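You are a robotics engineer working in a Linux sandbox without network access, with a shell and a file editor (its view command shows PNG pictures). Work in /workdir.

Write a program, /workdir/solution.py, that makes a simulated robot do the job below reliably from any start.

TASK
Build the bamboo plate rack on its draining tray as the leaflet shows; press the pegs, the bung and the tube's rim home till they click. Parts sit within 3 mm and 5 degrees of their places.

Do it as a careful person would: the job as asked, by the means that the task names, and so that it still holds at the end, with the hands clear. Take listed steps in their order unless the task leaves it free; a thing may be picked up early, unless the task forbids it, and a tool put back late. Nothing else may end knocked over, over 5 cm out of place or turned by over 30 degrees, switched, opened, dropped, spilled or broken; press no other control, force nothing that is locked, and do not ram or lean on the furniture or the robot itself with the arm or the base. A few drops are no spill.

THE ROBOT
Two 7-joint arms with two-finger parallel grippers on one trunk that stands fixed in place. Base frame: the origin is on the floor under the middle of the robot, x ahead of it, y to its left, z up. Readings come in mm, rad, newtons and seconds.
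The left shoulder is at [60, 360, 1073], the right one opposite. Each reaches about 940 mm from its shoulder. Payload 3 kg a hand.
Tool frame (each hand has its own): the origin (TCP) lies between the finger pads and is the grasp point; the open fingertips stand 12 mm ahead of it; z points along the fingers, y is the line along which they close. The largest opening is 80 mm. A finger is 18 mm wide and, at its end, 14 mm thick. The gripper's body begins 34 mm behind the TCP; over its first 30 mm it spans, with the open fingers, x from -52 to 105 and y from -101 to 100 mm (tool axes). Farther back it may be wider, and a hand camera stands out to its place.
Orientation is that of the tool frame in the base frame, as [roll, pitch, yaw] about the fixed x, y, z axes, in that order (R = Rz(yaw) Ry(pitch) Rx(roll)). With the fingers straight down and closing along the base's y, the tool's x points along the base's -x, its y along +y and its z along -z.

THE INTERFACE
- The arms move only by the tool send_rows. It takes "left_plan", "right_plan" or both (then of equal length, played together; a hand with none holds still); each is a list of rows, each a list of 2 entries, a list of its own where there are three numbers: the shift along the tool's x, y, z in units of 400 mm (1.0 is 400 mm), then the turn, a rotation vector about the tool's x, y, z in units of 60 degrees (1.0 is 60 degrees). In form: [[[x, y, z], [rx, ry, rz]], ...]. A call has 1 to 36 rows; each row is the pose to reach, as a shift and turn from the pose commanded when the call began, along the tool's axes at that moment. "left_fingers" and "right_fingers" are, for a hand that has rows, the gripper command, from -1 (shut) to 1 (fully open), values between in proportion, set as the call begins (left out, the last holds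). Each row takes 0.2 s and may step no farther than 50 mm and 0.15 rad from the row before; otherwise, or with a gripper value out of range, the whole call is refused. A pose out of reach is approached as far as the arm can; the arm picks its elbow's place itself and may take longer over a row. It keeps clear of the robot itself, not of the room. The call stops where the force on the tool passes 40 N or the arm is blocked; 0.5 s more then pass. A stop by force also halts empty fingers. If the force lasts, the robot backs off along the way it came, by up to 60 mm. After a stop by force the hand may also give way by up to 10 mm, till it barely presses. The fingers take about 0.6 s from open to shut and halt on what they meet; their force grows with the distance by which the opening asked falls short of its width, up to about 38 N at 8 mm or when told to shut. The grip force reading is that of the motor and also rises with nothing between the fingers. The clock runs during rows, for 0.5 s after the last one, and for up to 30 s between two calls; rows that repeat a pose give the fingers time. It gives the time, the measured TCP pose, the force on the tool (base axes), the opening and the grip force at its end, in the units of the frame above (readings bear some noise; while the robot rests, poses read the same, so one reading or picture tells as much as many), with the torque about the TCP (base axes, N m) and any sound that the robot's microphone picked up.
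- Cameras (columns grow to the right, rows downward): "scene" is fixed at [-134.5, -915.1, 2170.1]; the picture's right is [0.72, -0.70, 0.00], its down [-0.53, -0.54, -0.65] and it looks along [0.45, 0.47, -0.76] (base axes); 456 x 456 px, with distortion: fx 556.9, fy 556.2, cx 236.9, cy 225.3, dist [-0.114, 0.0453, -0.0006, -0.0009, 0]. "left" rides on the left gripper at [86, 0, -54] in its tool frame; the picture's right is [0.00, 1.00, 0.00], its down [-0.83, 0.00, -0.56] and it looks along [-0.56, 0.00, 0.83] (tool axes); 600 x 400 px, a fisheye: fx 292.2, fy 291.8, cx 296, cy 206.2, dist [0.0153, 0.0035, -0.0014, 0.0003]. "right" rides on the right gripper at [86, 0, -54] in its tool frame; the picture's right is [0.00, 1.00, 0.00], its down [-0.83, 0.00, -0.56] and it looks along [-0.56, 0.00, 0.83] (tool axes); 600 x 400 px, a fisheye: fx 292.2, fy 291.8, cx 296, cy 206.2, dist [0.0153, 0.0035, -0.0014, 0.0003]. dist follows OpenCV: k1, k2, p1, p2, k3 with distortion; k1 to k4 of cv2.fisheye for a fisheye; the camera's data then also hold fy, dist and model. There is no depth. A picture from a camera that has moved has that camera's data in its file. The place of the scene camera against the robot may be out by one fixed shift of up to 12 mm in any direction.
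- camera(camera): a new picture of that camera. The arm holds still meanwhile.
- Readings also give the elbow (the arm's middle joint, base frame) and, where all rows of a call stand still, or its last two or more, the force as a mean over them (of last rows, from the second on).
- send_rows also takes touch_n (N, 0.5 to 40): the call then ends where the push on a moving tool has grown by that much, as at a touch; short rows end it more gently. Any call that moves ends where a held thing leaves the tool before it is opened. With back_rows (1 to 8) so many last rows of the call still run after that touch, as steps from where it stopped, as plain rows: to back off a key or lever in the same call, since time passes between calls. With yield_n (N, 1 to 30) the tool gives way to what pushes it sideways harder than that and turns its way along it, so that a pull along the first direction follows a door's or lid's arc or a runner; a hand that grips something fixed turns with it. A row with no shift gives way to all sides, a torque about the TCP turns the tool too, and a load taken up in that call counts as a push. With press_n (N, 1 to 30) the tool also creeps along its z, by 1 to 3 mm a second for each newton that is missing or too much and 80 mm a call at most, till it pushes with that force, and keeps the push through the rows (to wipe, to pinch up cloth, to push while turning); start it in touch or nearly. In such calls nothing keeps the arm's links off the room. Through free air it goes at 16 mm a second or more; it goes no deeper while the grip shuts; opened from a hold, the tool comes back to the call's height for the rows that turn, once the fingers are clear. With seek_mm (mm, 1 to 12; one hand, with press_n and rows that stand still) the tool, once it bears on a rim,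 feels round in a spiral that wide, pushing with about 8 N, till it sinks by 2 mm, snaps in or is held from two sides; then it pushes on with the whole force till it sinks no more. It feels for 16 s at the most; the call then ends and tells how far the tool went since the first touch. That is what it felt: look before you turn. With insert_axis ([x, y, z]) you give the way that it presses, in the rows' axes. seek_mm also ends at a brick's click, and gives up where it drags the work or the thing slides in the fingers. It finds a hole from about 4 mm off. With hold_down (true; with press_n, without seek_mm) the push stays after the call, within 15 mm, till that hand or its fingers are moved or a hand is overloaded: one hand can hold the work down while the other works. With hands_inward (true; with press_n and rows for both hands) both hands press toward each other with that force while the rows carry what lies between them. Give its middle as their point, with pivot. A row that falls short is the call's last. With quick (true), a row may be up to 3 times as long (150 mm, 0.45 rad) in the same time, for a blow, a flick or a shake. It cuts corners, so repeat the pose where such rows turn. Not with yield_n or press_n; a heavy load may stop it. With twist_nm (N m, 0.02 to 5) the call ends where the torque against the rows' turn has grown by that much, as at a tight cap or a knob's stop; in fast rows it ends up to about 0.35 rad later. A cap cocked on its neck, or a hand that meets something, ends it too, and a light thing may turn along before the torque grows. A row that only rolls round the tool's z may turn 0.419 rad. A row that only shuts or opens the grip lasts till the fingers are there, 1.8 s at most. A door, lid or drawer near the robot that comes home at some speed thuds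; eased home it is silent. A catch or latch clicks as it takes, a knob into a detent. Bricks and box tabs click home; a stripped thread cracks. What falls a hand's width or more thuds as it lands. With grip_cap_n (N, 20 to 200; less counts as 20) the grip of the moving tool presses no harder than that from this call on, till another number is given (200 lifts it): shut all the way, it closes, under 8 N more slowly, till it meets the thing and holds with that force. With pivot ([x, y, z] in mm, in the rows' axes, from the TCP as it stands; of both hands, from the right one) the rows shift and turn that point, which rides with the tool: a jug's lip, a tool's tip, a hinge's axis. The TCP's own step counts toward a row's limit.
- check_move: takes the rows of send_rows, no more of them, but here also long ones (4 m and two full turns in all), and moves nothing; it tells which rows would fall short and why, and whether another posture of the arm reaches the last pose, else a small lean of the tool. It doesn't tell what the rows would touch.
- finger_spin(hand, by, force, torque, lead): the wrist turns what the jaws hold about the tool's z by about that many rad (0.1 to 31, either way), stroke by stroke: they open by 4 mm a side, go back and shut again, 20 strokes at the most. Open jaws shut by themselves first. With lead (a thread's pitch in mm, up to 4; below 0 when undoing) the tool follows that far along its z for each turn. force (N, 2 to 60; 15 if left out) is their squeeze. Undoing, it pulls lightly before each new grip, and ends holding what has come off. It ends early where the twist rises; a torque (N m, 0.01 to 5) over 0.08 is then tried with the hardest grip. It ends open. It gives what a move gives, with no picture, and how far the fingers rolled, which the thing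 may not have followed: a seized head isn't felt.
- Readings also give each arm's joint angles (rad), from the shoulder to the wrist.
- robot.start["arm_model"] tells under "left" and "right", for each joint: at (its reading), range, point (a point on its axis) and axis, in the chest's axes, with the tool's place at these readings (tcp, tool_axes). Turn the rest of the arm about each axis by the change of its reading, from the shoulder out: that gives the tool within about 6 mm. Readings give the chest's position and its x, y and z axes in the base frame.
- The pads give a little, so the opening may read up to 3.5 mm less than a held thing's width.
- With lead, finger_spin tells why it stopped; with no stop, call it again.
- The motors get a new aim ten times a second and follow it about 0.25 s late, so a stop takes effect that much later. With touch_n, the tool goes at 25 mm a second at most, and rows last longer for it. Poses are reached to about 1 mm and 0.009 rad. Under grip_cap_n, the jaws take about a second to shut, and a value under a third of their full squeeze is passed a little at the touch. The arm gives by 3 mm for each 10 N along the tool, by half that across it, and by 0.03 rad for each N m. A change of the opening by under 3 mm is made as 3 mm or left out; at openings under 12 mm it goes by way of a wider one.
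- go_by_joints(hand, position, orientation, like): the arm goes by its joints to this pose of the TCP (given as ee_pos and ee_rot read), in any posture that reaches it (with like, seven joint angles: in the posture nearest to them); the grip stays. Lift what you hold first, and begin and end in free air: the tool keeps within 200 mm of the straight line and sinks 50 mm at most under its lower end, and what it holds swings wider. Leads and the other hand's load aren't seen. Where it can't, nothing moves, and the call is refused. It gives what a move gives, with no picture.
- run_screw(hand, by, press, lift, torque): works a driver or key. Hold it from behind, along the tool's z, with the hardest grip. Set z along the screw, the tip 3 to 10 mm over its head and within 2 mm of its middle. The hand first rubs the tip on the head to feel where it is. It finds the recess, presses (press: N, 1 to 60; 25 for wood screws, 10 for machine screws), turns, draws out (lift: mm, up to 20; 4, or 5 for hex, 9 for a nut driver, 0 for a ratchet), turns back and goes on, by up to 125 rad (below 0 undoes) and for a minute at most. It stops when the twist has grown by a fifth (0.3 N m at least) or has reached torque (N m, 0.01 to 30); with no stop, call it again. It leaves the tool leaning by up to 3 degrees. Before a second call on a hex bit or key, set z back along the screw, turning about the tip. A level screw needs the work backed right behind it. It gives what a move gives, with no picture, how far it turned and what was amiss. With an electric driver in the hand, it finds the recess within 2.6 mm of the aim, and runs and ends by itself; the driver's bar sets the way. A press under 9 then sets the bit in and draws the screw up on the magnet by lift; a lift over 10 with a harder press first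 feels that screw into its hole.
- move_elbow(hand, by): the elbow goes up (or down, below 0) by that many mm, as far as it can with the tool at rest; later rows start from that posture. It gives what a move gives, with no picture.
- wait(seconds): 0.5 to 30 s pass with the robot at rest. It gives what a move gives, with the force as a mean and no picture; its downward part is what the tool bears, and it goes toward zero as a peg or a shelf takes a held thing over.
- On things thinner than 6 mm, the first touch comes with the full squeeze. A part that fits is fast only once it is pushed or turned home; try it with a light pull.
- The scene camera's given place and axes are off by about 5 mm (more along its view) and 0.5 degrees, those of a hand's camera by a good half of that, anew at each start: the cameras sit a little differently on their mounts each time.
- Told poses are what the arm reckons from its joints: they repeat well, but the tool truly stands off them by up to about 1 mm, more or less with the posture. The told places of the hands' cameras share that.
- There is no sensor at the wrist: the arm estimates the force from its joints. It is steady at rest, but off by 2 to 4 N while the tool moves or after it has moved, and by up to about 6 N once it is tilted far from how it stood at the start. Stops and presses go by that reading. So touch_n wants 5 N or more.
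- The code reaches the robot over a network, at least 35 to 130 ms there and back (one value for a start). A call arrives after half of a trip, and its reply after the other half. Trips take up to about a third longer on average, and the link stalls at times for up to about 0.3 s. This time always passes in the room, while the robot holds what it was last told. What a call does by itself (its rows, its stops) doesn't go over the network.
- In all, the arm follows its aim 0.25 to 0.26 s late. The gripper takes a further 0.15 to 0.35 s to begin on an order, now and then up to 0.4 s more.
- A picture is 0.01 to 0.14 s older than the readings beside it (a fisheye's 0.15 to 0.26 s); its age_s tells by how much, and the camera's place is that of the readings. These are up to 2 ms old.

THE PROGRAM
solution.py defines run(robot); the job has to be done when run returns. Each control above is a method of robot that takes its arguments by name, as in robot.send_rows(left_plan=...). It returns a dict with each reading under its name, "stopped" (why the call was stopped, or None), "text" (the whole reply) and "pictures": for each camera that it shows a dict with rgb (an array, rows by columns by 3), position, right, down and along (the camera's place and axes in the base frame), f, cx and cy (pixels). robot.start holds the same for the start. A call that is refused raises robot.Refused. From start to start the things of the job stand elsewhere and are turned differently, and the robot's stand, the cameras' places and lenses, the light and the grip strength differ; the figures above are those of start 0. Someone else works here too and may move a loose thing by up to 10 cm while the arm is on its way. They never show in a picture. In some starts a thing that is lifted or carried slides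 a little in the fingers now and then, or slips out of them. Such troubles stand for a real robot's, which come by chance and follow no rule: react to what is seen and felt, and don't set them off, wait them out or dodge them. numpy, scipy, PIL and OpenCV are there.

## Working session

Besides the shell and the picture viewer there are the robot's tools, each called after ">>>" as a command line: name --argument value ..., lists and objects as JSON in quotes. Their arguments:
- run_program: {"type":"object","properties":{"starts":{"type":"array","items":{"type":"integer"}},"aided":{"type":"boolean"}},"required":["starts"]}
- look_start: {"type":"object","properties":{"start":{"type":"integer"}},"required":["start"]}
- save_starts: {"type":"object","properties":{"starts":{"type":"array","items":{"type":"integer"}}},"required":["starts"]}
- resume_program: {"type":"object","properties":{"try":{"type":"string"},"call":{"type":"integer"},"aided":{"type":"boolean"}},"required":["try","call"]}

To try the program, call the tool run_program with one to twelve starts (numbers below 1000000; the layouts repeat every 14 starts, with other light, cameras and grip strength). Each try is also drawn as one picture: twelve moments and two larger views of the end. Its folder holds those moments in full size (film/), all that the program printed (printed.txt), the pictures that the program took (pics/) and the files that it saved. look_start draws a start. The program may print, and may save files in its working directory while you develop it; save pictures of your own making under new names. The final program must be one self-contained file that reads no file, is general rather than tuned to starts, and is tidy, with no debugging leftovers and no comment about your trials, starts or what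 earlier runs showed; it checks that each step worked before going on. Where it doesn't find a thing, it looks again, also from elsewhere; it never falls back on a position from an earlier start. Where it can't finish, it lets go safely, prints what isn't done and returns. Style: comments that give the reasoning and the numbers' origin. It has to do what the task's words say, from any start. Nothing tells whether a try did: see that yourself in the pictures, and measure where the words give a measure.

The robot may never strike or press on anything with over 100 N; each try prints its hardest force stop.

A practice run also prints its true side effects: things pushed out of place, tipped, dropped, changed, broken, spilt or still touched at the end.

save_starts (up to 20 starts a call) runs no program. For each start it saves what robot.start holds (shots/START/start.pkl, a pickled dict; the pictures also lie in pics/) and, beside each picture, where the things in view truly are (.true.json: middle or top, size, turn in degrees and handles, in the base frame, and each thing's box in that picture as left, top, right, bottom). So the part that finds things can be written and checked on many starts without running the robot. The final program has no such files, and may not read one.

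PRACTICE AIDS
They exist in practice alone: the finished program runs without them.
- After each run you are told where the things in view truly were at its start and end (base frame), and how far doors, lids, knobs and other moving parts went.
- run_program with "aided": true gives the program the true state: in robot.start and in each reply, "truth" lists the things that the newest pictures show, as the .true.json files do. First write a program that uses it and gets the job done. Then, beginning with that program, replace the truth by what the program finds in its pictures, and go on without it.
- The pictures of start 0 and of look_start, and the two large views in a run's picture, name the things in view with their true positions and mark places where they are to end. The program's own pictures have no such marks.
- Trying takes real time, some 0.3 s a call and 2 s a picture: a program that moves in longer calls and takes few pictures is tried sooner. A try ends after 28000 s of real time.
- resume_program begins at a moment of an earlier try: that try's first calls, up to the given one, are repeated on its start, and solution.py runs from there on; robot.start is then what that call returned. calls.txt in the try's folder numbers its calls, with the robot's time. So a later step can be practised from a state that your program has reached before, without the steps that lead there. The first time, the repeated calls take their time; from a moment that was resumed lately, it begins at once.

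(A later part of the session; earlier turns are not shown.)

View /workdir/tmp/b.png

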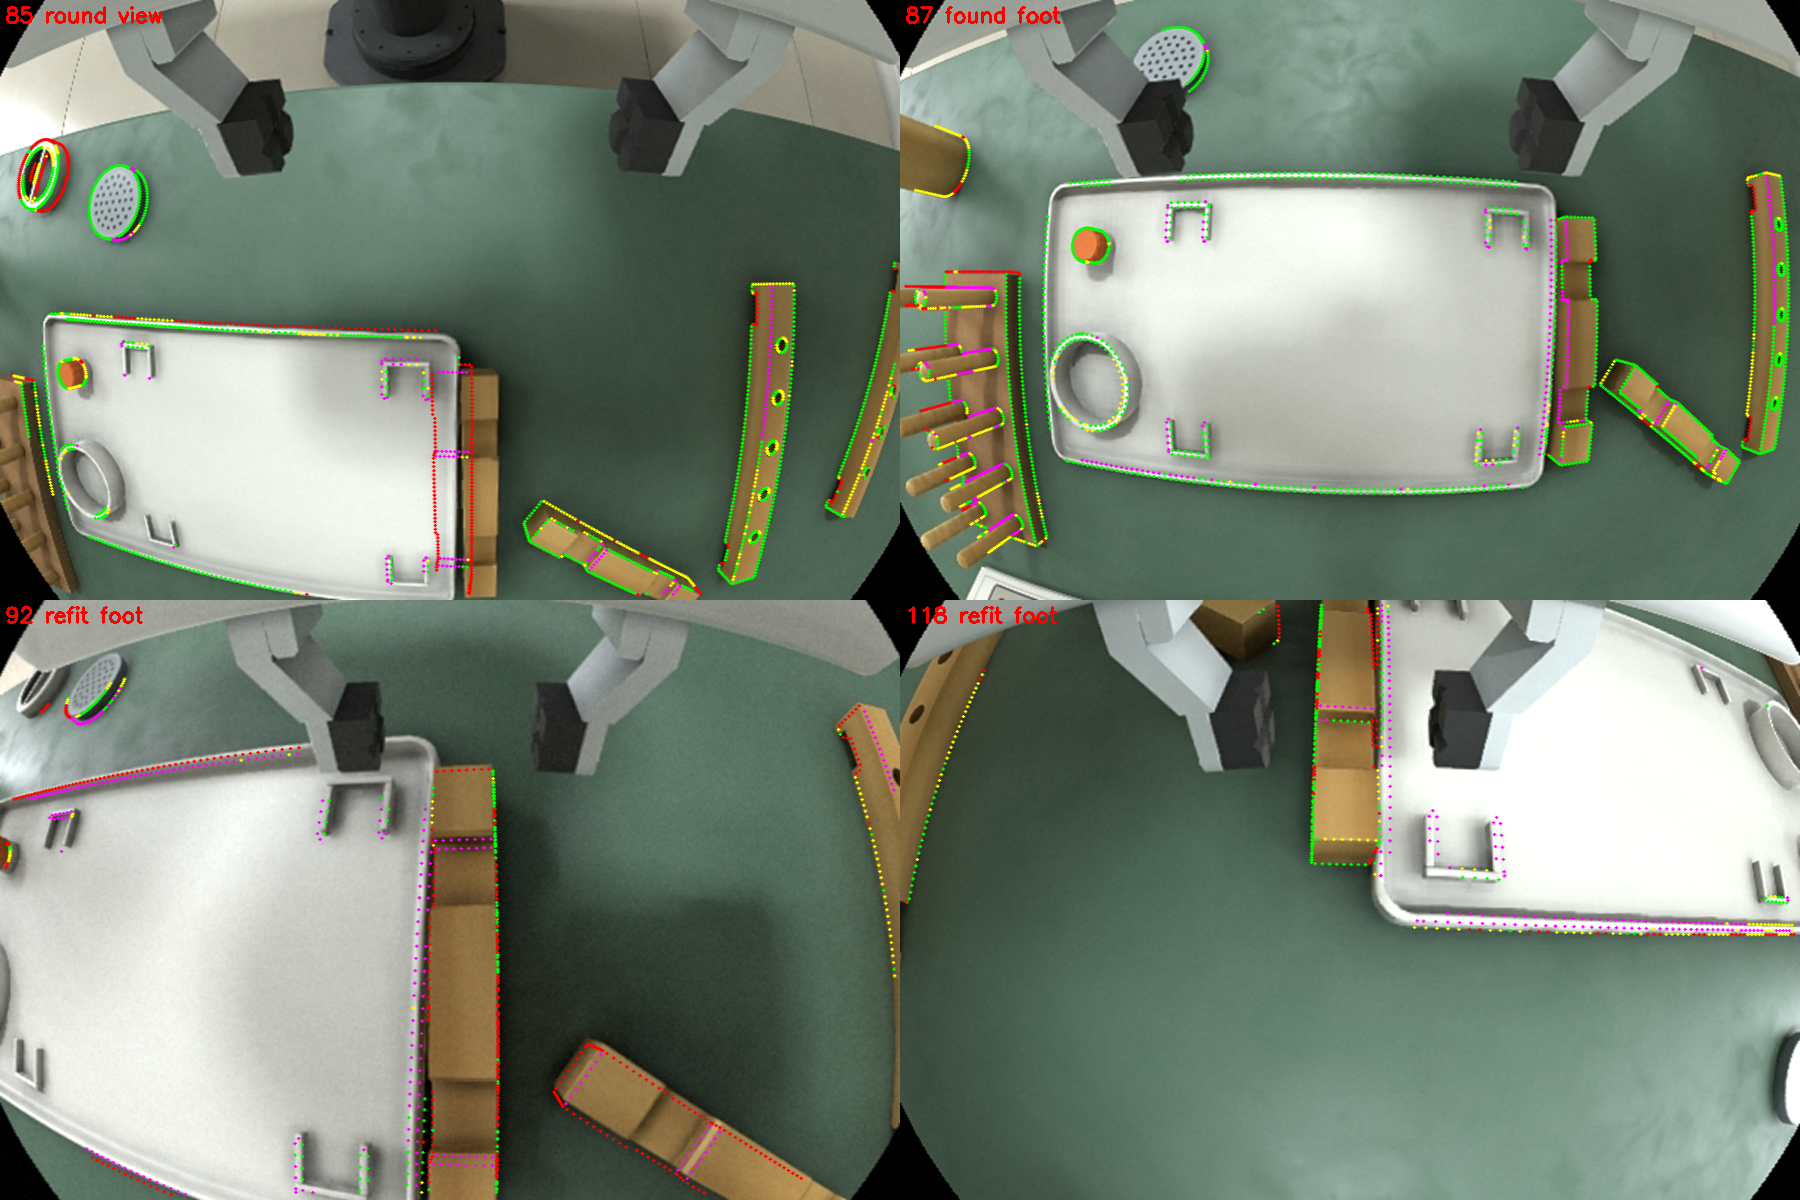

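View /workdir/tmp/a.png

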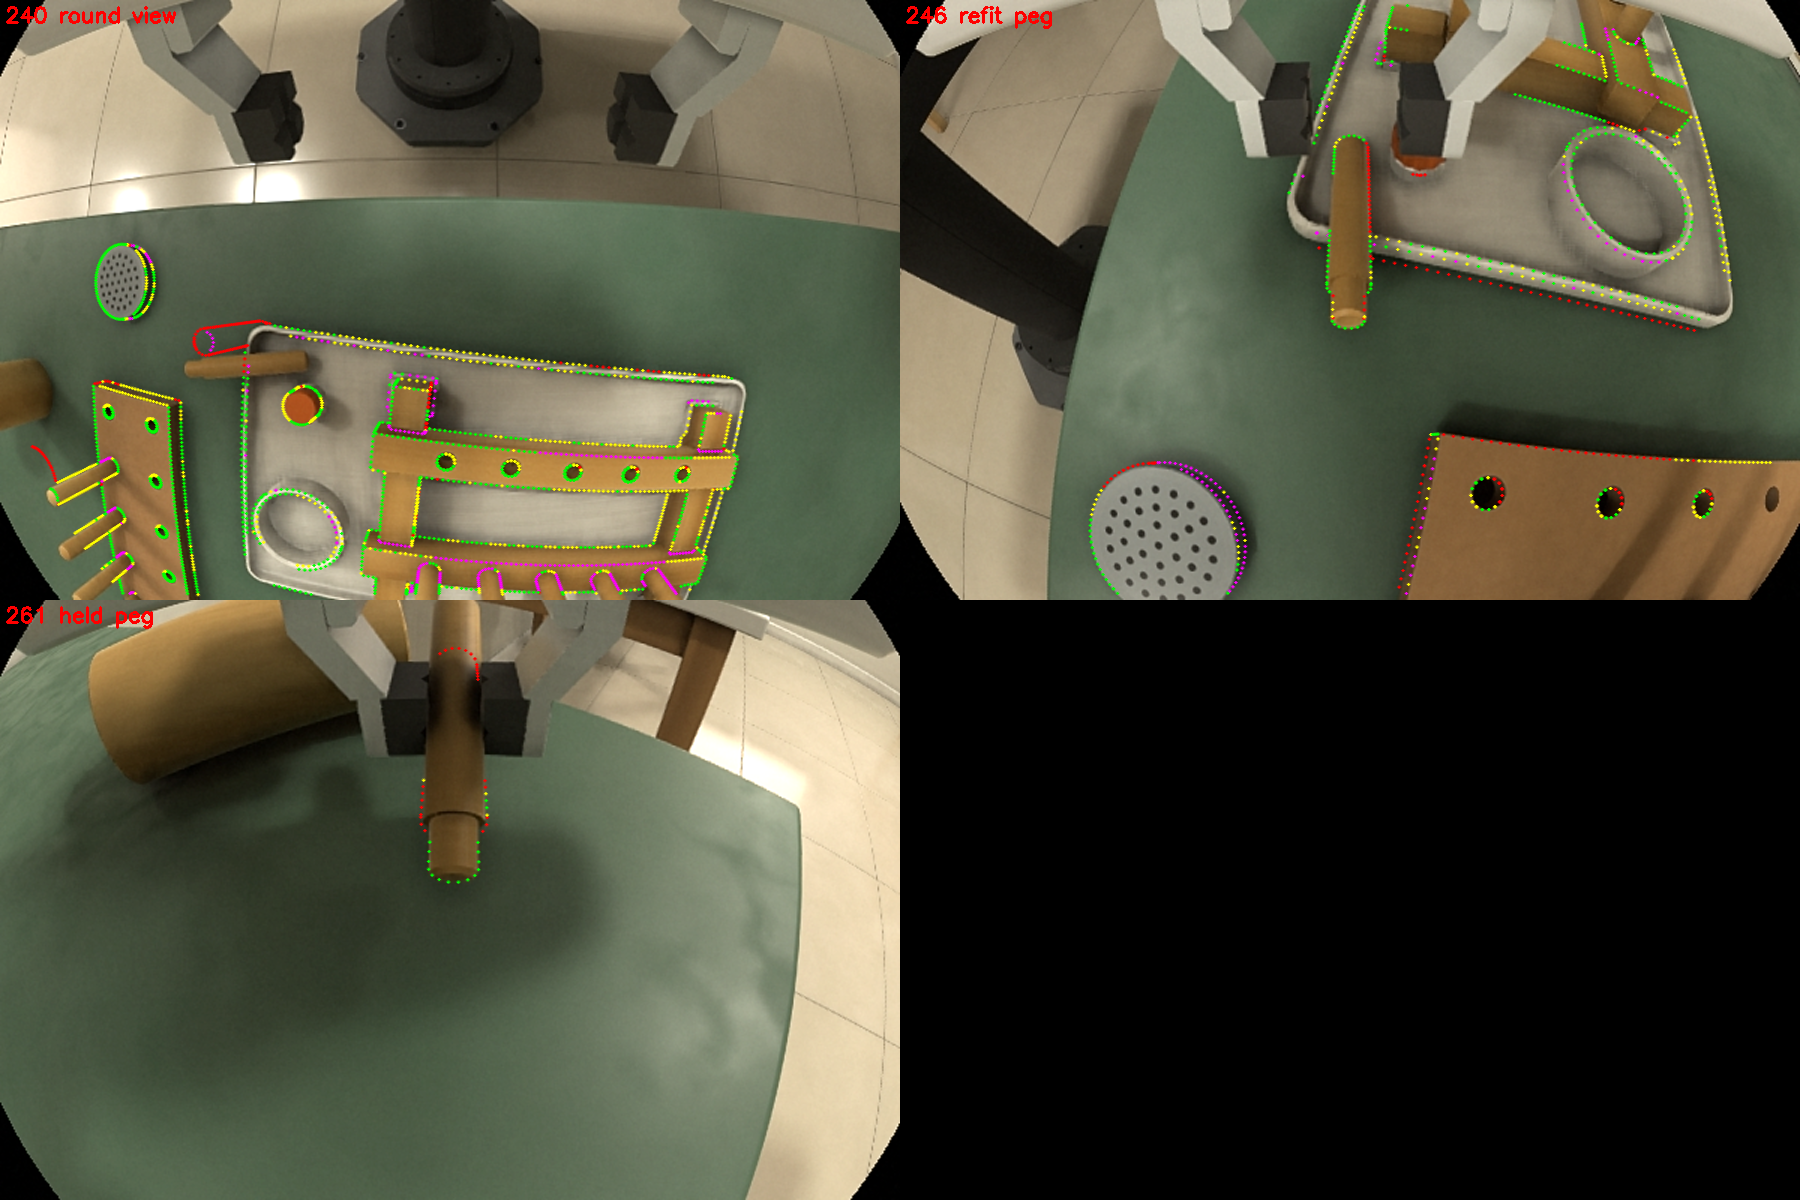

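```bash
cd /workdir && cat dev.py && cat src/b_vision.py
```

```text
import glob,os,json,sys
exec(''.join(open(f).read() for f in sorted(glob.glob('/workdir/src/*.py'))))
import geo
from geo import montage
np.set_printoptions(precision=2,suppress=True,linewidth=170)
MOUNTS={'left':Mount(),'right':Mount()}
CAM=np.eye(4); CAM[:3,:3]=Rotation.from_matrix(np.array([[0,1,0],[-.8272,0,-.5619],[-.5619,0,.8272]]).T).as_matrix(); CAM[:3,3]=[86,0,-54]
def pic(png,gap=80):
    d=geo.load(png); side='left' if 'left' in png else 'right'
    p=Picture(d,np.eye(4),gap,MOUNTS[side]); p.tool=p.told@inverse(CAM); p.hand.pose=p.tool; p.name=png; return p
def draw(p,things,others=(),scale=2,crop=None,reach=3,gain=1.0):
    im=cv2.resize(np.clip(p.rgb[:,:,::-1]*gain,0,255).astype(np.uint8),None,fx=scale,fy=scale,interpolation=cv2.INTER_CUBIC); allp=[]
    for t in things:
        e=find_edges(p,expected_edges(p,t,[o for o in list(things)+list(others) if o is not t]),reach)
        for q,n,o,f,pl in zip(e['pixels'],e['normals'],e['offset'],e['found'],e['plain']):
            c=(0,255,0) if f and abs(o)<0.7 else (0,255,255) if f and abs(o)<1.3 else (0,0,255) if pl else (255,0,255)
            x=(q+.5)*scale-.5; cv2.circle(im,(int(x[0]*16),int(x[1]*16)),int(16*max(1,scale/3)),c,-1,cv2.LINE_AA,4); allp.append(x)
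    if crop and allp:
        a=np.array(allp); lo=np.maximum(a.min(0)-crop,0).astype(int); hi=(a.max(0)+crop).astype(int); im=im[lo[1]:hi[1],lo[0]:hi[0]]
    return np.ascontiguousarray(im[::-1,::-1])
def show(t): return '%s %s yaw %.2f lean %.2f'%(t.kind,t.pose[:3,3],yaw_of(t.pose),lean_of(t.pose))
def fitdims(ps,make,x0,others=(),pose=None,prior=2.0,iters=4,reach=3):
    """least squares over free shape numbers; make(x) -> Thing with the same sample layout"""
    x=np.array(x0,float)
    for it in range(iters):
        t=make(x); rows=[];res=[];W=[]
        for p in ps:
            e=find_edges(p,expected_edges(p,t,list(others)),reach if it else reach+2); f=e['found']
            if not f.any(): continue
            eye=apply(inverse(t.pose),p.eye); P0,_=t.shape.edges_from(eye)
            from scipy.spatial import cKDTree
            J=[]
            for k in range(len(x)):
                y=x.copy(); y[k]+=1e-3; t2=make(y); P1,_=t2.shape.edges_from(apply(inverse(t2.pose),p.eye))
                idx=cKDTree(P1).query(e['points'][f])[1]
                d=(p.project(apply(t2.pose,P1[idx]))-e['pixels'][f])/1e-3
                J.append(np.sum(d*e['normals'][f],1))
            J=np.array(J).T; ok=np.abs(J).max(1)<30
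            rows.append(J[ok]); res.append(e['offset'][f][ok]); W.append(e['weight'][f][ok])
        J=np.vstack(rows); r=np.concatenate(res); w=np.concatenate(W); dx=np.zeros(len(x))
        for sc in (2,1,0.7,0.7):
            ww=w/(1+((r-J@dx)/sc)**2)**2
            A=J.T@(J*ww[:,None])+np.eye(len(x))/prior**2
            dx=np.linalg.solve(A,J.T@(ww*r)+(np.array(x0)-x)/prior**2)
        x+=dx
    return x,np.sqrt(np.diag(np.linalg.inv(A)))*0.5
import pickle
def shots(run):
    out=[]
    files=sorted(glob.glob(f'/workdir/runs/{run}*/shots.pkl')); folder=os.path.dirname(files[0])
    cams=[int(l.split()[0]) for l in open(folder+'/calls.txt') if l.strip().endswith('camera')]
    pngs=sorted([f for f in glob.glob(folder+'/pics/*.png') if '/000_' not in f],key=lambda f:int(os.path.basename(f).split('_')[0]))
    names=dict(zip(cams,pngs))
    for s in pickle.load(open(files[0],'rb')):
        f=names[s['number']]
        m=Mount(); m.local=s['mount']; p=Picture(geo.load(f),s['tool'],s['gap'],m); p.sway.local=s['sway']; p.name=f
        scene=[Thing(k,pose) for k,pose,_ in s['scene']]
        for t,(k,pose,par) in zip(scene,s['scene']):
            t.held=isinstance(par,str)
            if isinstance(par,int): t.attach(scene[par])
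        p.scene=scene; p.what=s['what']; p.kind=s['kind']; p.number=s['number']; out.append(p)
    return out
def view(run,numbers,scale=1.5,cols=2,gain=1.3):
    ps={p.number:p for p in shots(run)}; ims=[]
    for n in numbers:
        p=ps[n]; im=draw(p,[t for t in p.scene if t.kind!='leaflet'],scale=scale,gain=gain)
        cv2.putText(im,f'{n} {p.what} {p.kind}',(5,22),0,0.7,(0,0,255),2); ims.append(im)
    montage(ims,cols)
class FakeLink:
    def __init__(s):
        st=pickle.load(open('/workdir/shots/0/start.pkl','rb'))
        class R: start=st
        s.robot=R; s.reply=dict(st)
def fake_arms():
    l=FakeLink(); return [Arm(l,'left'),Arm(l,'right')]
def scene_of(run,index=-1):
    s=pickle.load(open(sorted(glob.glob(f'/workdir/runs/{run}*/shots.pkl'))[0],'rb'))[index]
    scene=[Thing(k,pose) for k,pose,_ in s['scene']]
    for t,(k,pose,par) in zip(scene,s['scene']):
        if isinstance(par,int): t.attach(scene[par])
    return scene
def note(*w):
    if VERBOSE[0]:
        def f(x):
            if isinstance(x,(tuple,list)): return '('+' '.join(f(y) for y in x)+')'
            return '%.2f'%x if isinstance(x,(float,np.floating)) else str(x)
        print(*[f(x) for x in w])
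VERBOSE=[True]
def table_of(run):
    s=pickle.load(open(sorted(glob.glob(f'/workdir/runs/{run}*/shots.pkl'))[0],'rb'))[-1]
    return cv2.boxPoints(cv2.minAreaRect(np.float32(s['table']).reshape(-1,2)))


# ----------------------------------------------------------------------------
# Pictures, and fitting shapes to the edges in them.
# ----------------------------------------------------------------------------


def finger_shape(gap):
    """What the hand hides from its own camera, in the tool frame, a little oversize."""
    solids = [box(both(24), both(104), (-120, -32))]
    for sign in (-1, 1):
        inner = gap / 2
        solids.append(box(both(10.5), (sign * (inner - 0.5), sign * (inner + 15.5)), (-12, 13)))
        solids.append(box(both(11), (sign * (inner + 5), sign * (inner + 22)), (-22, -4)))
        solids.append(box(both(12), (sign * (inner + 3), sign * (inner + 29)), (-36, -16)))
    return Shape(solids, step=50.0)


class Mount:
    """A small error in where a hand camera is said to sit, in the camera's axes."""

    def __init__(self):
        self.base, self.local = np.eye(4), np.eye(4)


class Picture:
    """A hand-camera picture, with the tool pose and finger gap it was taken at."""

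    def __init__(self, data, tool, gap, mount):
        self.rgb = np.asarray(data["rgb"], np.float32)
        self.focal = np.array([data["f"], data["fy"]])
        self.centre = np.array([data["cx"], data["cy"]])
        self.lens = np.asarray(data["dist"], float)
        self.told = np.eye(4)
        self.told[:3, :3] = Rotation.from_matrix(np.array([data["right"], data["down"], data["along"]]).T).as_matrix()
        self.told[:3, 3] = data["position"]
        self.tool, self.mount = tool, mount
        self.sway = Mount()  # the arm's own error in this posture
        self.hand = Thing("hand", tool, finger_shape(gap))
        self.masks = None
        # The 4 keeps the logarithm quiet in the darkest pixels.
        red, green, blue = np.log(cv2.GaussianBlur(self.rgb, (0, 0), 0.7) + 4).transpose(2, 0, 1)
        self.looks = np.dstack([(red + green + blue) / 3, red - green, green - blue])

    @property
    def pose(self):
        return self.told @ self.mount.local @ self.sway.local

    @property
    def eye(self):
        return self.pose[:3, 3]

    def foreseen(self, tool):
        """The same camera with the tool at another pose, for working out what it would show."""
        other = copy.copy(self)
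        other.told, other.hand = tool @ inverse(self.tool) @ self.told, Thing("hand", tool, self.hand.shape)
        return other

    def spread(self, angle):
        k, square = self.lens, angle * angle
        return 1 + square * (k[0] + square * (k[1] + square * (k[2] + square * k[3])))

    def project(self, points):
        local = apply(inverse(self.pose), points)
        across = np.maximum(np.hypot(local[..., 0], local[..., 1]), 1e-9)
        angle = np.minimum(np.arctan2(across, local[..., 2]), 1.6)
        return local[..., :2] * (angle * self.spread(angle) / across)[..., None] * self.focal + self.centre

    def rays(self, pixels):
        flat = (pixels - self.centre) / self.focal
        bent = np.maximum(np.linalg.norm(flat, axis=-1), 1e-9)
        angle = bent
        for _ in range(5):
            angle = bent / self.spread(angle)
        local = np.concatenate([flat * (np.sin(angle) / bent)[..., None], np.cos(angle)[..., None]], axis=-1)
        return local @ self.pose[:3, :3].T

    def shows(self, pixels, margin=3):
        """Inside the frame and the lens's image circle, which ends 1.05 rad off the axis."""
        height, width = self.rgb.shape[:2]
        return ((pixels[..., 0] > margin) & (pixels[..., 0] < width - 1 - margin)
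                & (pixels[..., 1] > margin) & (pixels[..., 1] < height - 1 - margin)
                & (np.linalg.norm((pixels - self.centre) / self.focal, axis=-1) < 1.03))


def sample(image, pixels):
    """Image values at an array of pixels (rows by columns by 2)."""
    pixels = np.asarray(pixels, np.float32)
    return cv2.remap(image, pixels[..., 0], pixels[..., 1], cv2.INTER_LINEAR, borderMode=cv2.BORDER_REPLICATE)


# Shading changes brightness much more than hue, so brightness counts least in telling surfaces apart.
LOOK_WEIGHTS = np.array([0.3, 1.0, 0.6])


def in_line(eye, first, second):
    """Whether the balls round two things overlap as seen from eye."""
    offsets = [thing.middle - eye for thing in (first, second)]
    sizes = [thing.shape.radius / np.linalg.norm(offset) for thing, offset in zip((first, second), offsets)]
    between = np.arccos(np.clip(unit(offsets[0]) @ unit(offsets[1]), -1, 1))
    return max(sizes) >= 1 or between < np.arcsin(sizes).sum() + 0.02


def expected_edges(picture, thing, scene):
    """The thing's edge points that the picture should show, and the change of look across each."""
    eye = picture.eye
    points, tangents = thing.shape.edges_from(apply(inverse(thing.pose), eye))
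    world = apply(thing.pose, points)
    pixels = picture.project(world)
    along = picture.project(world + 0.1 * tangents @ thing.pose[:3, :3].T) - pixels
    length = np.linalg.norm(along, axis=1) / 0.1 * thing.shape.step  # pixels that a point stands for
    keep = picture.shows(pixels) & (length > 0.4)
    points, tangents, world, pixels, length = (a[keep] for a in (points, tangents, world, pixels, length))
    normals = unit(along[keep])[:, ::-1] * [1, -1]
    # An edge is usable where the same two surfaces lie 0.5 and 2.5 px to either side of it.
    offsets = np.array([0, -2.5, -0.5, 0.5, 2.5])
    rays = picture.rays(pixels[:, None] + offsets[:, None] * normals[:, None])
    others = [other for other in scene if other is not thing and in_line(eye, thing, other)]
    distance, look = cast(eye, rays.reshape(-1, 3), solids_of([thing, picture.hand] + others))
    distance, look = distance.reshape(-1, 5), look.reshape(-1, 5)
    depth = np.linalg.norm(world - eye, axis=1)
    material = MATERIAL[look]
    crease = material[:, 2] == material[:, 3]
    same = np.where(crease[:, None], look, material)
    keep = ((distance[:, 0] > depth - 0.3) & (same[:, 1] == same[:, 2]) & (same[:, 3] == same[:, 4])
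            & (same[:, 2] != same[:, 3]) & (look != UNKNOWN).all(axis=1))
    edges = dict(points=points, tangents=tangents, pixels=pixels, normals=normals,
                 change=LOOKS[look[:, 3]] - LOOKS[look[:, 2]], weight=np.minimum(length, 4.0) / 4.0,
                 on_green=(look[:, 2:4] == TABLE).any(axis=1))
    # Edges between like colours may vanish in side light, so they count less.
    edges["plain"] = ~crease & (np.linalg.norm(edges["change"] * LOOK_WEIGHTS, axis=1) > 0.2)
    edges["weight"] *= np.where(edges["plain"], 1.0, 0.3)
    return {name: values[keep] for name, values in edges.items()}


def find_edges(picture, edges, reach):
    """Search up to reach pixels across each expected edge; adds its offset and whether it was found."""
    pixels, normals = edges["pixels"], edges["normals"]
    if not len(pixels):
        return dict(edges, offset=np.zeros(0), found=np.zeros(0, bool))
    along = normals[:, ::-1] * [1, -1]

    def profile(image, offsets):
        line = pixels[:, None] + offsets[..., None] * normals[:, None]
        return sum(sample(image, line + shift * along[:, None]) for shift in (-1.3, 0, 1.3)) / 3

    # The best match to the expected change, as a share of it, nearer places slightly preferred.
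    offsets = np.arange(-reach - 2, reach + 2.01, 0.5)
    looks = profile(picture.looks, offsets)
    steps = (looks[:, 8:] + looks[:, 7:-1] - looks[:, 1:-7] - looks[:, :-8]) / 2
    matched = steps * (edges["change"] * LOOK_WEIGHTS)[:, None]
    expected = (edges["change"] ** 2 * LOOK_WEIGHTS)[:, None]
    rise = matched.sum(axis=2) / expected.sum(axis=2)
    hue = matched[..., 1:].sum(axis=2) / (expected[..., 1:].sum(axis=2) + 1e-9)
    # Where hue alone tells, shadows don't count; and no shadow on white can pass for the table's green.
    rise = np.where(edges["on_green"][:, None], np.minimum(2 * hue, (hue + rise) / 2), rise)
    rise = np.where(np.linalg.norm(edges["change"][:, None, 1:], axis=2) > 0.35, hue, rise)
    offsets = offsets[4:-4]
    peak = np.zeros(rise.shape, bool)
    peak[:, 1:-1] = (rise[:, 1:-1] >= rise[:, 2:]) & (rise[:, 1:-1] > rise[:, :-2])
    merit = np.where(peak & (rise > 0.28), np.minimum(rise, 1.0) * (1 - 0.5 * (offsets / reach) ** 2), 0)
    offset, found = offsets[merit.argmax(axis=1)], merit.max(axis=1) > 0
    # The lens blurs plain RGB values, so the edge lies where they are half way between its two sides.
    window, rough = np.linspace(-2.2, 2.2, 9), offset
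    for _ in range(3):
        colours = profile(picture.rgb, offset[:, None] + window)
        step = colours[:, -1] - colours[:, 0]
        share = np.einsum("nsk,nk->ns", colours - colours[:, :1], step) / (np.sum(step * step, axis=1)[:, None] + 1e-6)
        share = np.clip(share, 0, 1)
        offset = offset + 4.4 * (0.5 - (share[:, 1:] + share[:, :-1]).mean(axis=1) / 2)
    found &= (np.abs(offset - rough) < 1.8) & picture.shows(pixels + offset[:, None] * normals)
    return dict(edges, offset=offset, found=found)


class Unknown:
    """A pose to be fitted: how far (mm, degrees) it may stray along and about the axes of frame."""

    def __init__(self, owner, shifts, turns, frame):
        self.owner, self.start = owner, owner.local.copy()
        self.frame = inverse(owner.base) @ frame
        self.sigma = np.r_[np.broadcast_to(shifts, 3), np.radians(np.broadcast_to(turns, 3))]
        self.twist = np.zeros(6)

    def move(self, step):
        self.twist += step
        self.owner.local = self.frame @ from_twist(self.twist) @ inverse(self.frame) @ self.start

    def undo(self):
        self.move(-self.twist)

    def slopes(self, points, normals, base):
        """How the points' heights along their normals change with each of the six motions."""
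        frame = base @ self.frame
        origin = apply(frame, self.twist[:3])
        return np.c_[normals @ frame[:3, :3], np.cross(points - origin, normals) @ frame[:3, :3]]


def lying_flat(thing, shift=20.0, turn=10.0, height=0.01, lean=0.01):
    """A thing that rests on something level: free to slide and to turn about the vertical."""
    return Unknown(thing, (shift, shift, height), (lean, lean, turn), pose_of(thing.middle))


def pinched(thing, tool, swing=1.0):
    """A held thing: the fingers close up to 3 mm off their middle, and it turns most easily about the pads."""
    return Unknown(thing, 2.0, (0.7, swing, 0.7), tool)


def swaying(picture):
    """The camera truly stands off its told place by up to about 1 mm, with the arm's posture."""
    return Unknown(picture.sway, 0.5, 0.15, np.eye(4))


SHARED = 0.25  # neighbouring edge points share their errors, so four count as one


def edge_planes(picture, points, rays, tangents):
    """Normals of the planes through the eye and each edge, scaled so that a height over the plane comes out in pixels."""
    return unit(np.cross(rays, tangents)) * picture.focal[0] / np.linalg.norm(points - picture.eye, axis=1, keepdims=True)


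def fit(pictures, unknowns, scene, reaches=(10, 5, 3, 2.5)):
    """Move the unknown poses till the things' edges lie on those in the pictures (robust Gauss-Newton).

    The things of the scene that ride on an unknown are fitted with it; the others only hide or back them.
    """
    column = {unknown.owner: (slice(6 * i, 6 * i + 6), unknown) for i, unknown in enumerate(unknowns)}
    scene = list(scene) + [owner for owner in column if isinstance(owner, Thing) and owner not in scene]
    things = [thing for thing in scene if any(link in column for link in thing.lineage())]
    stiffness = np.concatenate([unknown.sigma ** -2.0 for unknown in unknowns])
    for reach in reaches:
        matches = []
        for picture, thing in itertools.product(pictures, things):
            edges = find_edges(picture, expected_edges(picture, thing, scene), reach)
            # In a wide search the faint edges would only find their neighbours.
            usable = edges["found"] & (edges["plain"] | (reach <= 4))
            edges = {name: values[usable] for name, values in edges.items()}
            seen = picture.rays(edges["pixels"] + edges["offset"][:, None] * edges["normals"])
            matches.append((picture, thing, edges, seen @ picture.pose[:3, :3]))
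        for scale in reach * np.array([0.6, 0.4, 0.3, 0.25]):
            matrix = np.diag(stiffness)
            vector = -stiffness * np.concatenate([unknown.twist for unknown in unknowns])
            for picture, thing, edges, seen in matches:
                # Each point has to lie in the plane through the eye and the edge that was seen.
                camera, pose = picture.pose, thing.pose
                points = apply(pose, edges["points"])
                normals = edge_planes(picture, points, seen @ camera[:3, :3].T, edges["tangents"] @ pose[:3, :3].T)
                misses = np.sum(normals * (points - camera[:3, 3]), axis=1)
                slopes = np.zeros((len(points), len(vector)))
                movers = [(link, 1, link.base) for link in thing.lineage()]
                movers += [(picture.mount, -1, picture.told), (picture.sway, -1, picture.told @ picture.mount.local)]
                for owner, sign, base in movers:
                    if owner in column:
                        columns, unknown = column[owner]
                        slopes[:, columns] = sign * unknown.slopes(points, normals, base)
                weights = SHARED * edges["weight"] / (1 + (misses / scale) ** 2) ** 2
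                matrix += slopes.T @ (slopes * weights[:, None])
                vector -= slopes.T @ (weights * misses)
            step = np.linalg.solve(matrix, vector)
            for columns, unknown in column.values():
                unknown.move(step[columns])


def agreement(pictures, thing, scene, within=1.3, plain_only=True):
    """The share of a thing's plain edges found where its pose puts them, and how many there should be."""
    hits = total = 0.0
    for picture in pictures:
        edges = find_edges(picture, expected_edges(picture, thing, scene), within + 1.5)
        weight = edges["weight"] * (edges["plain"] | (not plain_only))
        hits += np.sum(weight * (edges["found"] & (np.abs(edges["offset"]) < within)))
        total += np.sum(weight)
    return hits / max(total, 1e-6), total


def doubt(picture, unknown, scene, point):
    """How unsure (mm) a fit to this picture would leave the level place of a point that rides on an unknown."""
    owner, matrix = unknown.owner, np.diag(unknown.sigma ** -2.0)
    for thing in (thing for thing in scene if owner in thing.lineage()):
        edges = expected_edges(picture, thing, scene)
        points = apply(thing.pose, edges["points"])
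        normals = edge_planes(picture, points, points - picture.eye, edges["tangents"] @ thing.pose[:3, :3].T)
        slopes = unknown.slopes(points, normals, owner.base)
        matrix += slopes.T @ (slopes * (SHARED * edges["weight"] * edges["plain"])[:, None])
    level = unknown.slopes(np.array([point, point]), np.eye(3)[:2], owner.base)
    return np.sqrt(np.trace(level @ np.linalg.solve(matrix, level.T)))


# A start for a fit: the thing's pose, what makes its unknowns, the reaches, and how much better it must turn out.
Guess = namedtuple("Guess", "pose unknowns reaches handicap")


def best_fit(pictures, thing, scene, guesses, enough=np.inf, **judging):
    """Fit a thing from each guess and keep the pose with most edges found less missed; returns the share found."""
    fits = []
    for guess in guesses:
        thing.pose = guess.pose
        unknowns = guess.unknowns()
        fit(pictures, unknowns, scene, guess.reaches)
        fits.append((*agreement(pictures, thing, scene, **judging), guess.handicap, thing.pose))
        for unknown in unknowns:
            unknown.undo()
        if fits[-1][0] > enough:
            break
    most = max(total for _, total, _, _ in fits) + 1e-6
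    share, total, _, thing.pose = max(fits, key=lambda entry: (entry[0] - 0.4) * entry[1] / most - entry[2])
    note("   fits", thing.kind, [entry[:2] for entry in fits])
    return share if total > 4 else 0.0
```

```bash
cd /workdir && cat src/a_shapes.py
```

```text
import contextlib
import copy
import functools
import itertools
from collections import Counter, namedtuple

import cv2
import numpy as np
from scipy import ndimage
from scipy.spatial.transform import Rotation

# ----------------------------------------------------------------------------
# Poses: 4 x 4 matrices, in mm; angles in degrees unless a name says otherwise.
# ----------------------------------------------------------------------------

UP = np.array([0.0, 0.0, 1.0])


def pose_of(position=(0, 0, 0), yaw=0.0, pitch=0.0, roll=0.0):
    pose = np.eye(4)
    pose[:3, :3] = Rotation.from_euler("ZYX", [yaw, pitch, roll], degrees=True).as_matrix()
    pose[:3, 3] = position
    return pose


def inverse(pose):
    result = np.eye(4)
    result[:3, :3] = pose[:3, :3].T
    result[:3, 3] = -pose[:3, :3].T @ pose[:3, 3]
    return result


def apply(pose, points):
    return np.asarray(points, float) @ pose[:3, :3].T + pose[:3, 3]


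def shifted(pose, by):
    result = pose.copy()
    result[..., :3, 3] += by
    return result


def raised(pose, by):
    return shifted(pose, by * UP)


def from_twist(twist):
    """Pose from a shift (mm) and a rotation vector (rad)."""
    pose = np.eye(4)
    pose[:3, :3] = Rotation.from_rotvec(twist[3:]).as_matrix()
    pose[:3, 3] = twist[:3]
    return pose


def to_twist(pose):
    return np.r_[pose[:3, 3], Rotation.from_matrix(pose[:3, :3]).as_rotvec()]


def turned(pose, turn, about):
    """The pose after a turn (a pose at the origin) about a point."""
    return pose_of(about) @ turn @ pose_of(-np.asarray(about)) @ pose


def yaw_of(pose):
    return np.degrees(np.arctan2(pose[1, 0], pose[0, 0]))


def lean_of(pose):
    """Angle between a pose's z and the vertical."""
    return np.degrees(np.arccos(np.clip(pose[2, 2], -1, 1)))


def apply_all(poses, points):
    """The points at each of many poses."""
    return points @ np.swapaxes(poses[..., :3, :3], -1, -2) + poses[..., None, :3, 3]


def wrapped(angle, period=360.0):
    return (angle + period / 2) % period - period / 2


def unit(vectors):
    return vectors / np.maximum(np.linalg.norm(vectors, axis=-1, keepdims=True), 1e-12)


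# ----------------------------------------------------------------------------
# Shapes. Each is a few boxes and upright cylinders, with its origin in the middle
# of its underside. The sizes were measured in rectified hand-camera pictures.
# ----------------------------------------------------------------------------

# How surfaces look beside the table's green: log brightness, log R/G and log G/B.
# Taking them relative to the table removes exposure and colour cast.
TABLE, WHITE_TOP, WHITE, WOOD_TOP, WOOD, BROWN_TOP, BROWN, ORANGE, STEEL_TOP, STEEL, HOLE, UNKNOWN = range(12)
LOOKS = np.array([
    [0.0, 0.0, 0.0], [1.15, 0.19, -0.19], [0.8, 0.19, -0.19], [0.35, 0.45, 0.32], [-0.1, 0.47, 0.40],
    [0.15, 0.50, 0.15], [-0.35, 0.50, 0.20], [0.25, 0.85, 0.60], [0.6, 0.15, -0.22], [-0.4, 0.08, -0.1],
    [-1.0, 0.35, 0.10], [0.0, 0.0, 0.0]])
MATERIAL = np.array([TABLE, WHITE, WHITE, WOOD, WOOD, BROWN, BROWN, ORANGE, STEEL, STEEL, HOLE, UNKNOWN])

# half holds a box's half sizes, or a cylinder's radius, bore radius and half height.
Solid = namedtuple("Solid", "is_round centre half top side")


def box(xs, ys, zs, top=UNKNOWN, side=UNKNOWN):
    low, high = np.sort(np.array([xs, ys, zs], float), axis=1).T
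    return Solid(False, (low + high) / 2, (high - low) / 2, top, side)


def cylinder(radius, zs, top, side, at=(0, 0), bore=0.0):
    centre = np.array([at[0], at[1], (zs[0] + zs[1]) / 2])
    return Solid(True, centre, np.array([radius, bore, (zs[1] - zs[0]) / 2]), top, side)


def both(half):
    return -half, half


def spaced(length, step):
    """Evenly spaced offsets from the middle of a length, clear of its ends."""
    count = max(1, int(length / step))
    return (np.arange(count) + 0.5) * length / count - length / 2


class Shape:
    """Solids, with points along their edges to look for in pictures."""

    def __init__(self, solids, step=3.0):
        self.solids, self.step = solids, step
        points, tangents = [], []
        for solid in solids:
            if solid.is_round:
                radius, bore, height = solid.half
                for r, z in itertools.product((radius, bore) if bore else (radius,), both(height)):
                    angles = spaced(2 * np.pi, min(step / r, 0.4))
                    ring = np.c_[np.cos(angles), np.sin(angles), 0 * angles]
                    points.append(solid.centre + r * ring + z * UP)
                    tangents.append(np.cross(UP, ring))
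                continue
            for axis, a, b in itertools.product(range(3), (-1, 1), (-1, 1)):
                along = np.eye(3)[axis]
                corner = np.insert([a, b], axis, 0) * solid.half
                offsets = spaced(2 * solid.half[axis], step)
                points.append(solid.centre + corner + offsets[:, None] * along)
                tangents.append(np.tile(along, (len(offsets), 1)))
        self.points, self.tangents = np.vstack(points), np.vstack(tangents)
        self.low, self.high = self.points.min(axis=0), self.points.max(axis=0)
        self.middle = (self.low + self.high) / 2
        self.radius = np.linalg.norm(self.points - self.middle, axis=1).max()

    def edges_from(self, eye):
        """The fixed edges plus the outlines of the cylinders as seen from eye."""
        points, tangents = [self.points], [self.tangents]
        for solid in self.solids:
            toward, radius = (eye - solid.centre)[:2], solid.half[0]
            distance = np.linalg.norm(toward)
            if solid.is_round and solid.half[2] > 2 and distance > 1.2 * radius:
                heights = spaced(2 * solid.half[2], self.step)
                for sign in (-1, 1):
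                    angle = np.arctan2(toward[1], toward[0]) + sign * np.arccos(radius / distance)
                    foot = solid.centre + radius * np.array([np.cos(angle), np.sin(angle), 0])
                    points.append(foot + heights[:, None] * UP)
                    tangents.append(np.tile(UP, (len(heights), 1)))
        return np.vstack(points), np.vstack(tangents)


TABLE_Z = 740.0

# The tray's x runs toward the end with the socket; the socket lies on its +y side.
TRAY_HALF = (165.0, 95.0)
TRAY_FLOOR, TRAY_WALL = 3.5, 12.0
FOOT_XS, BRACKET_TOP = (-134.0, 58.0), 9.0
RAIL_X, RAIL_YS = -38.0, (38.0, -38.0)
SOCKET_AT, SOCKET_TOP = (122.0, 34.0), 22.5
BOSS_AT, BOSS_TOP = (122.0, -52.0), 11.0
FOOT_NOTCH_FLOOR, FOOT_HEIGHT = 16.0, 24.0
RAIL_NOTCH, RAIL_HEIGHT = 6.0, 22.0
HOLE_XS = (-72.0, -36.0, 0.0, 36.0, 72.0)
TENON, PEG_HEIGHT = 11.5, 79.5
BUNG_STEM, BUNG_HEIGHT = 8.0, 20.0
SIEVE_HEIGHT, TUBE_HEIGHT = 9.0, 105.0
RIM_SKIRT, RIM_HEIGHT = 9.0, 12.0
HOLDER_HEIGHT, PEG_IN_HOLDER = 15.0, 4.0  # the second is the height of a peg's lower end
HOLDER_HOLES = [(x, y) for x in (-88.0, -44.0, 0.0, 44.0, 88.0) for y in (-22.0, 22.0)]


def hole_at(at, radius, z):
    return cylinder(radius, (z, z + 0.02), HOLE, HOLE, at)


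def tray_shape():
    (x, y), corner, wall = TRAY_HALF, 12.0, 3.0
    high = (0, TRAY_WALL)
    solids = [box(both(x - 4), both(y - 4), (0, TRAY_FLOOR), WHITE, WHITE),
              cylinder(31, (0, SOCKET_TOP), WHITE_TOP, WHITE, SOCKET_AT, bore=27.6),
              cylinder(10.7, (0, BOSS_TOP), WHITE_TOP, WHITE, BOSS_AT), hole_at(BOSS_AT, 6.15, BOSS_TOP)]
    for sign in (-1, 1):
        solids.append(box(both(x - corner), (sign * y, sign * (y - wall)), high, WHITE_TOP, WHITE))
        solids.append(box((sign * x, sign * (x - wall)), both(y - corner), high, WHITE_TOP, WHITE))
        for other in (-1, 1):
            solids.append(cylinder(corner, high, UNKNOWN, UNKNOWN, (sign * (x - corner), other * (y - corner))))
        for at in FOOT_XS:
            for xs, ys in (((-13.6, -10.8), (55, 78)), ((10.8, 13.6), (55, 78)), (both(13.6), (75.7, 78.7))):
                solids.append(box(at + np.array(xs), sign * np.array(ys), (0, BRACKET_TOP), WHITE_TOP, WHITE))
    return Shape(solids, step=4.0)


def leaflet_shape():
    """A 450 mm wide card that leans back by 42 degrees, as steps that enclose it; its x points back."""
    return Shape([box((0.9 * z - 3, 200), both(228), (z, z + 20)) for z in range(0, 220, 20)], step=20.0)


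SHAPES = {
    "tray": tray_shape(),
    "leaflet": leaflet_shape(),
    "foot": Shape([box(both(75), both(10), (0, FOOT_NOTCH_FLOOR), WOOD_TOP, WOOD)]
                  + [box(xs, both(10), (FOOT_NOTCH_FLOOR, FOOT_HEIGHT), WOOD_TOP, WOOD)
                     for xs in ((-75, -49.8), both(26.2), (49.8, 75))], step=2.5),
    "rail": Shape([box(both(113), both(11), (RAIL_NOTCH, RAIL_HEIGHT), WOOD_TOP, WOOD)]
                  + [box(xs, both(11), (0, RAIL_NOTCH), WOOD_TOP, WOOD)
                     for xs in ((-113, -107), both(85), (107, 113))]
                  + [hole_at((x, 0), 4.86, RAIL_HEIGHT) for x in HOLE_XS]),
    "peg": Shape([cylinder(4.5, (0, TENON), WOOD, WOOD), cylinder(6.5, (TENON, PEG_HEIGHT - 3), WOOD, WOOD),
                  cylinder(5.0, (PEG_HEIGHT - 3, PEG_HEIGHT - 1), WOOD_TOP, WOOD_TOP)], step=2.0),
    "bung": Shape([cylinder(5.6, (0, BUNG_STEM), ORANGE, ORANGE),
                   cylinder(10.5, (BUNG_STEM, BUNG_HEIGHT), ORANGE, ORANGE)], step=1.5),
    "sieve": Shape([cylinder(27, (0, SIEVE_HEIGHT), STEEL_TOP, STEEL)], step=2.0),
    "tube": Shape([cylinder(27, (0, TUBE_HEIGHT), WOOD_TOP, WOOD, bore=23.5)], step=2.5),
    "rim": Shape([cylinder(29.8, (RIM_SKIRT, RIM_HEIGHT), WHITE_TOP, WHITE, bore=23),
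                  cylinder(29.8, (0, RIM_SKIRT), WHITE, WHITE, bore=27.4),
                  box(both(23), both(1.6), (RIM_SKIRT, RIM_HEIGHT), WHITE_TOP, WHITE)], step=2.0),
    "holder": Shape([box(both(106), both(38), (0, HOLDER_HEIGHT), BROWN_TOP, BROWN)]
                    + [hole_at(at, 5.0, HOLDER_HEIGHT) for at in HOLDER_HOLES]),
}


BARS = ("foot", "rail")
# The parts look the same from both ends, or from all sides, so it is only this axis and its roll that matter.
AXES = {kind: np.eye(3)[0 if kind in BARS else 2] for kind in SHAPES}


class Thing:
    """A shape at a pose. One that is held, or sits in another thing, rides along with that parent."""

    def __init__(self, kind, pose, shape=None, parent=None):
        self.kind, self.shape, self.parent = kind, shape or SHAPES[kind], parent
        self.pose = pose

    @property
    def base(self):
        return np.eye(4) if self.parent is None else self.parent.pose

    @property
    def pose(self):
        return self.base @ self.local

    @pose.setter
    def pose(self, pose):
        self.local = inverse(self.base) @ pose

    @property
    def middle(self):
        return apply(self.pose, self.shape.middle)

    @property
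    def points(self):
        return apply(self.pose, self.shape.points)

    def attach(self, parent):
        pose, self.parent = self.pose, parent
        self.pose = pose

    def lineage(self):
        """The thing and the things that it rides on."""
        return [self] + (self.parent.lineage() if isinstance(self.parent, Thing) else [])


def rested(kind, pose, on=TABLE_Z):
    """The pose, raised or lowered till the part's lowest point is at this height."""
    return raised(pose, on - apply(pose, SHAPES[kind].points)[:, 2].min())


def solids_of(things):
    """All solids of these things as arrays, with the index of the thing they belong to."""
    rows = [(index, thing.pose, solid) for index, thing in enumerate(things) for solid in thing.shape.solids]
    return dict(owner=np.array([index for index, _, _ in rows]),
                axes=np.array([pose[:3, :3] for _, pose, _ in rows]),
                centre=np.array([apply(pose, solid.centre) for _, pose, solid in rows]),
                **{name: np.array([getattr(solid, name) for _, _, solid in rows])
                   for name in ("is_round", "half", "top", "side")})


def slab(start, step, half):
    """Where rays enter and leave the space between -half and half."""
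    step = np.where(np.abs(step) < 1e-9, 1e-9, step)
    first, second = (-half - start) / step, (half - start) / step
    return np.minimum(first, second), np.maximum(first, second)


def pipe(start, step, radius):
    """Where rays enter and leave an endless upright cylinder."""
    a = step[..., 0] ** 2 + step[..., 1] ** 2 + 1e-12
    b = (start[..., 0] * step[..., 0] + start[..., 1] * step[..., 1]) / a
    square = b * b - (start[..., 0] ** 2 + start[..., 1] ** 2 - radius ** 2) / a
    root = np.sqrt(np.maximum(square, 0))
    return np.where(square > 0, -b - root, np.inf), np.where(square > 0, root - b, -np.inf)


def cast(eye, rays, solids):
    """Distance and look of what each ray meets first; the table where it meets no solid."""
    distance, look = np.full(len(rays), np.inf), np.full(len(rays), TABLE)
    for index, (axes, centre, half) in enumerate(zip(solids["axes"], solids["centre"], solids["half"])):
        offset, size = centre - eye, np.linalg.norm(half)
        near = np.flatnonzero(rays @ offset > np.sqrt(max(offset @ offset - size * size, 0)) - 1e-6
                              if offset @ offset > size * size else np.ones(len(rays), bool))
        if not len(near):
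            continue
        start, step = -offset @ axes, rays[near] @ axes
        faces, leave = slab(start, step, half)
        if solids["is_round"][index]:
            wall, out = pipe(start, step, half[0])
            enter, leave = np.maximum(faces[:, 2], wall), np.minimum(leave[:, 2], out)
            if half[1] > 0:
                bore_in, bore_out = pipe(start, step, half[1])
                enter = np.where((bore_in < enter) & (enter < bore_out), bore_out, enter)
        else:
            enter, leave = faces.max(axis=1), leave.min(axis=1)
        hit = (enter < leave) & (enter > 0) & (enter < distance[near])
        on_top = enter == faces[:, np.abs(axes[2]).argmax()]
        distance[near[hit]] = enter[hit]
        look[near[hit]] = np.where(on_top[hit], solids["top"][index], solids["side"][index])
    return distance, look


def distance_to(thing, points):
    """Signed distance of points from a thing's surface."""
    local = apply(inverse(thing.pose), points)
    nearest = np.full(local.shape[:-1], np.inf)
    for solid in thing.shape.solids:
        offset = np.abs(local - solid.centre)
        if solid.is_round:
            radius = np.hypot(offset[..., 0], offset[..., 1])
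            across = radius - solid.half[0]
            if solid.half[1] > 0:
                across = np.maximum(across, solid.half[1] - radius)
            beyond = np.stack([across, offset[..., 2] - solid.half[2]], axis=-1)
        else:
            beyond = offset - solid.half
        distance = np.linalg.norm(np.maximum(beyond, 0), axis=-1) + np.minimum(beyond.max(axis=-1), 0)
        nearest = np.minimum(nearest, distance)
    return nearest


def clearance(points, radii, things, enough=30.0):
    """The least room between balls (..., n, 3) and things, counted up to enough."""
    room = np.full(points.shape[:-1], enough)
    radii = np.broadcast_to(radii, room.shape)
    for thing in things:
        local = apply(inverse(thing.pose), points)
        beyond = np.maximum(thing.shape.low - local, local - thing.shape.high).max(axis=-1)
        near = beyond - radii < room.min(axis=-1, keepdims=True)
        if near.any():
            room[near] = np.minimum(room[near], distance_to(thing, points[near]) - radii[near])
    return room.min(axis=-1)
```

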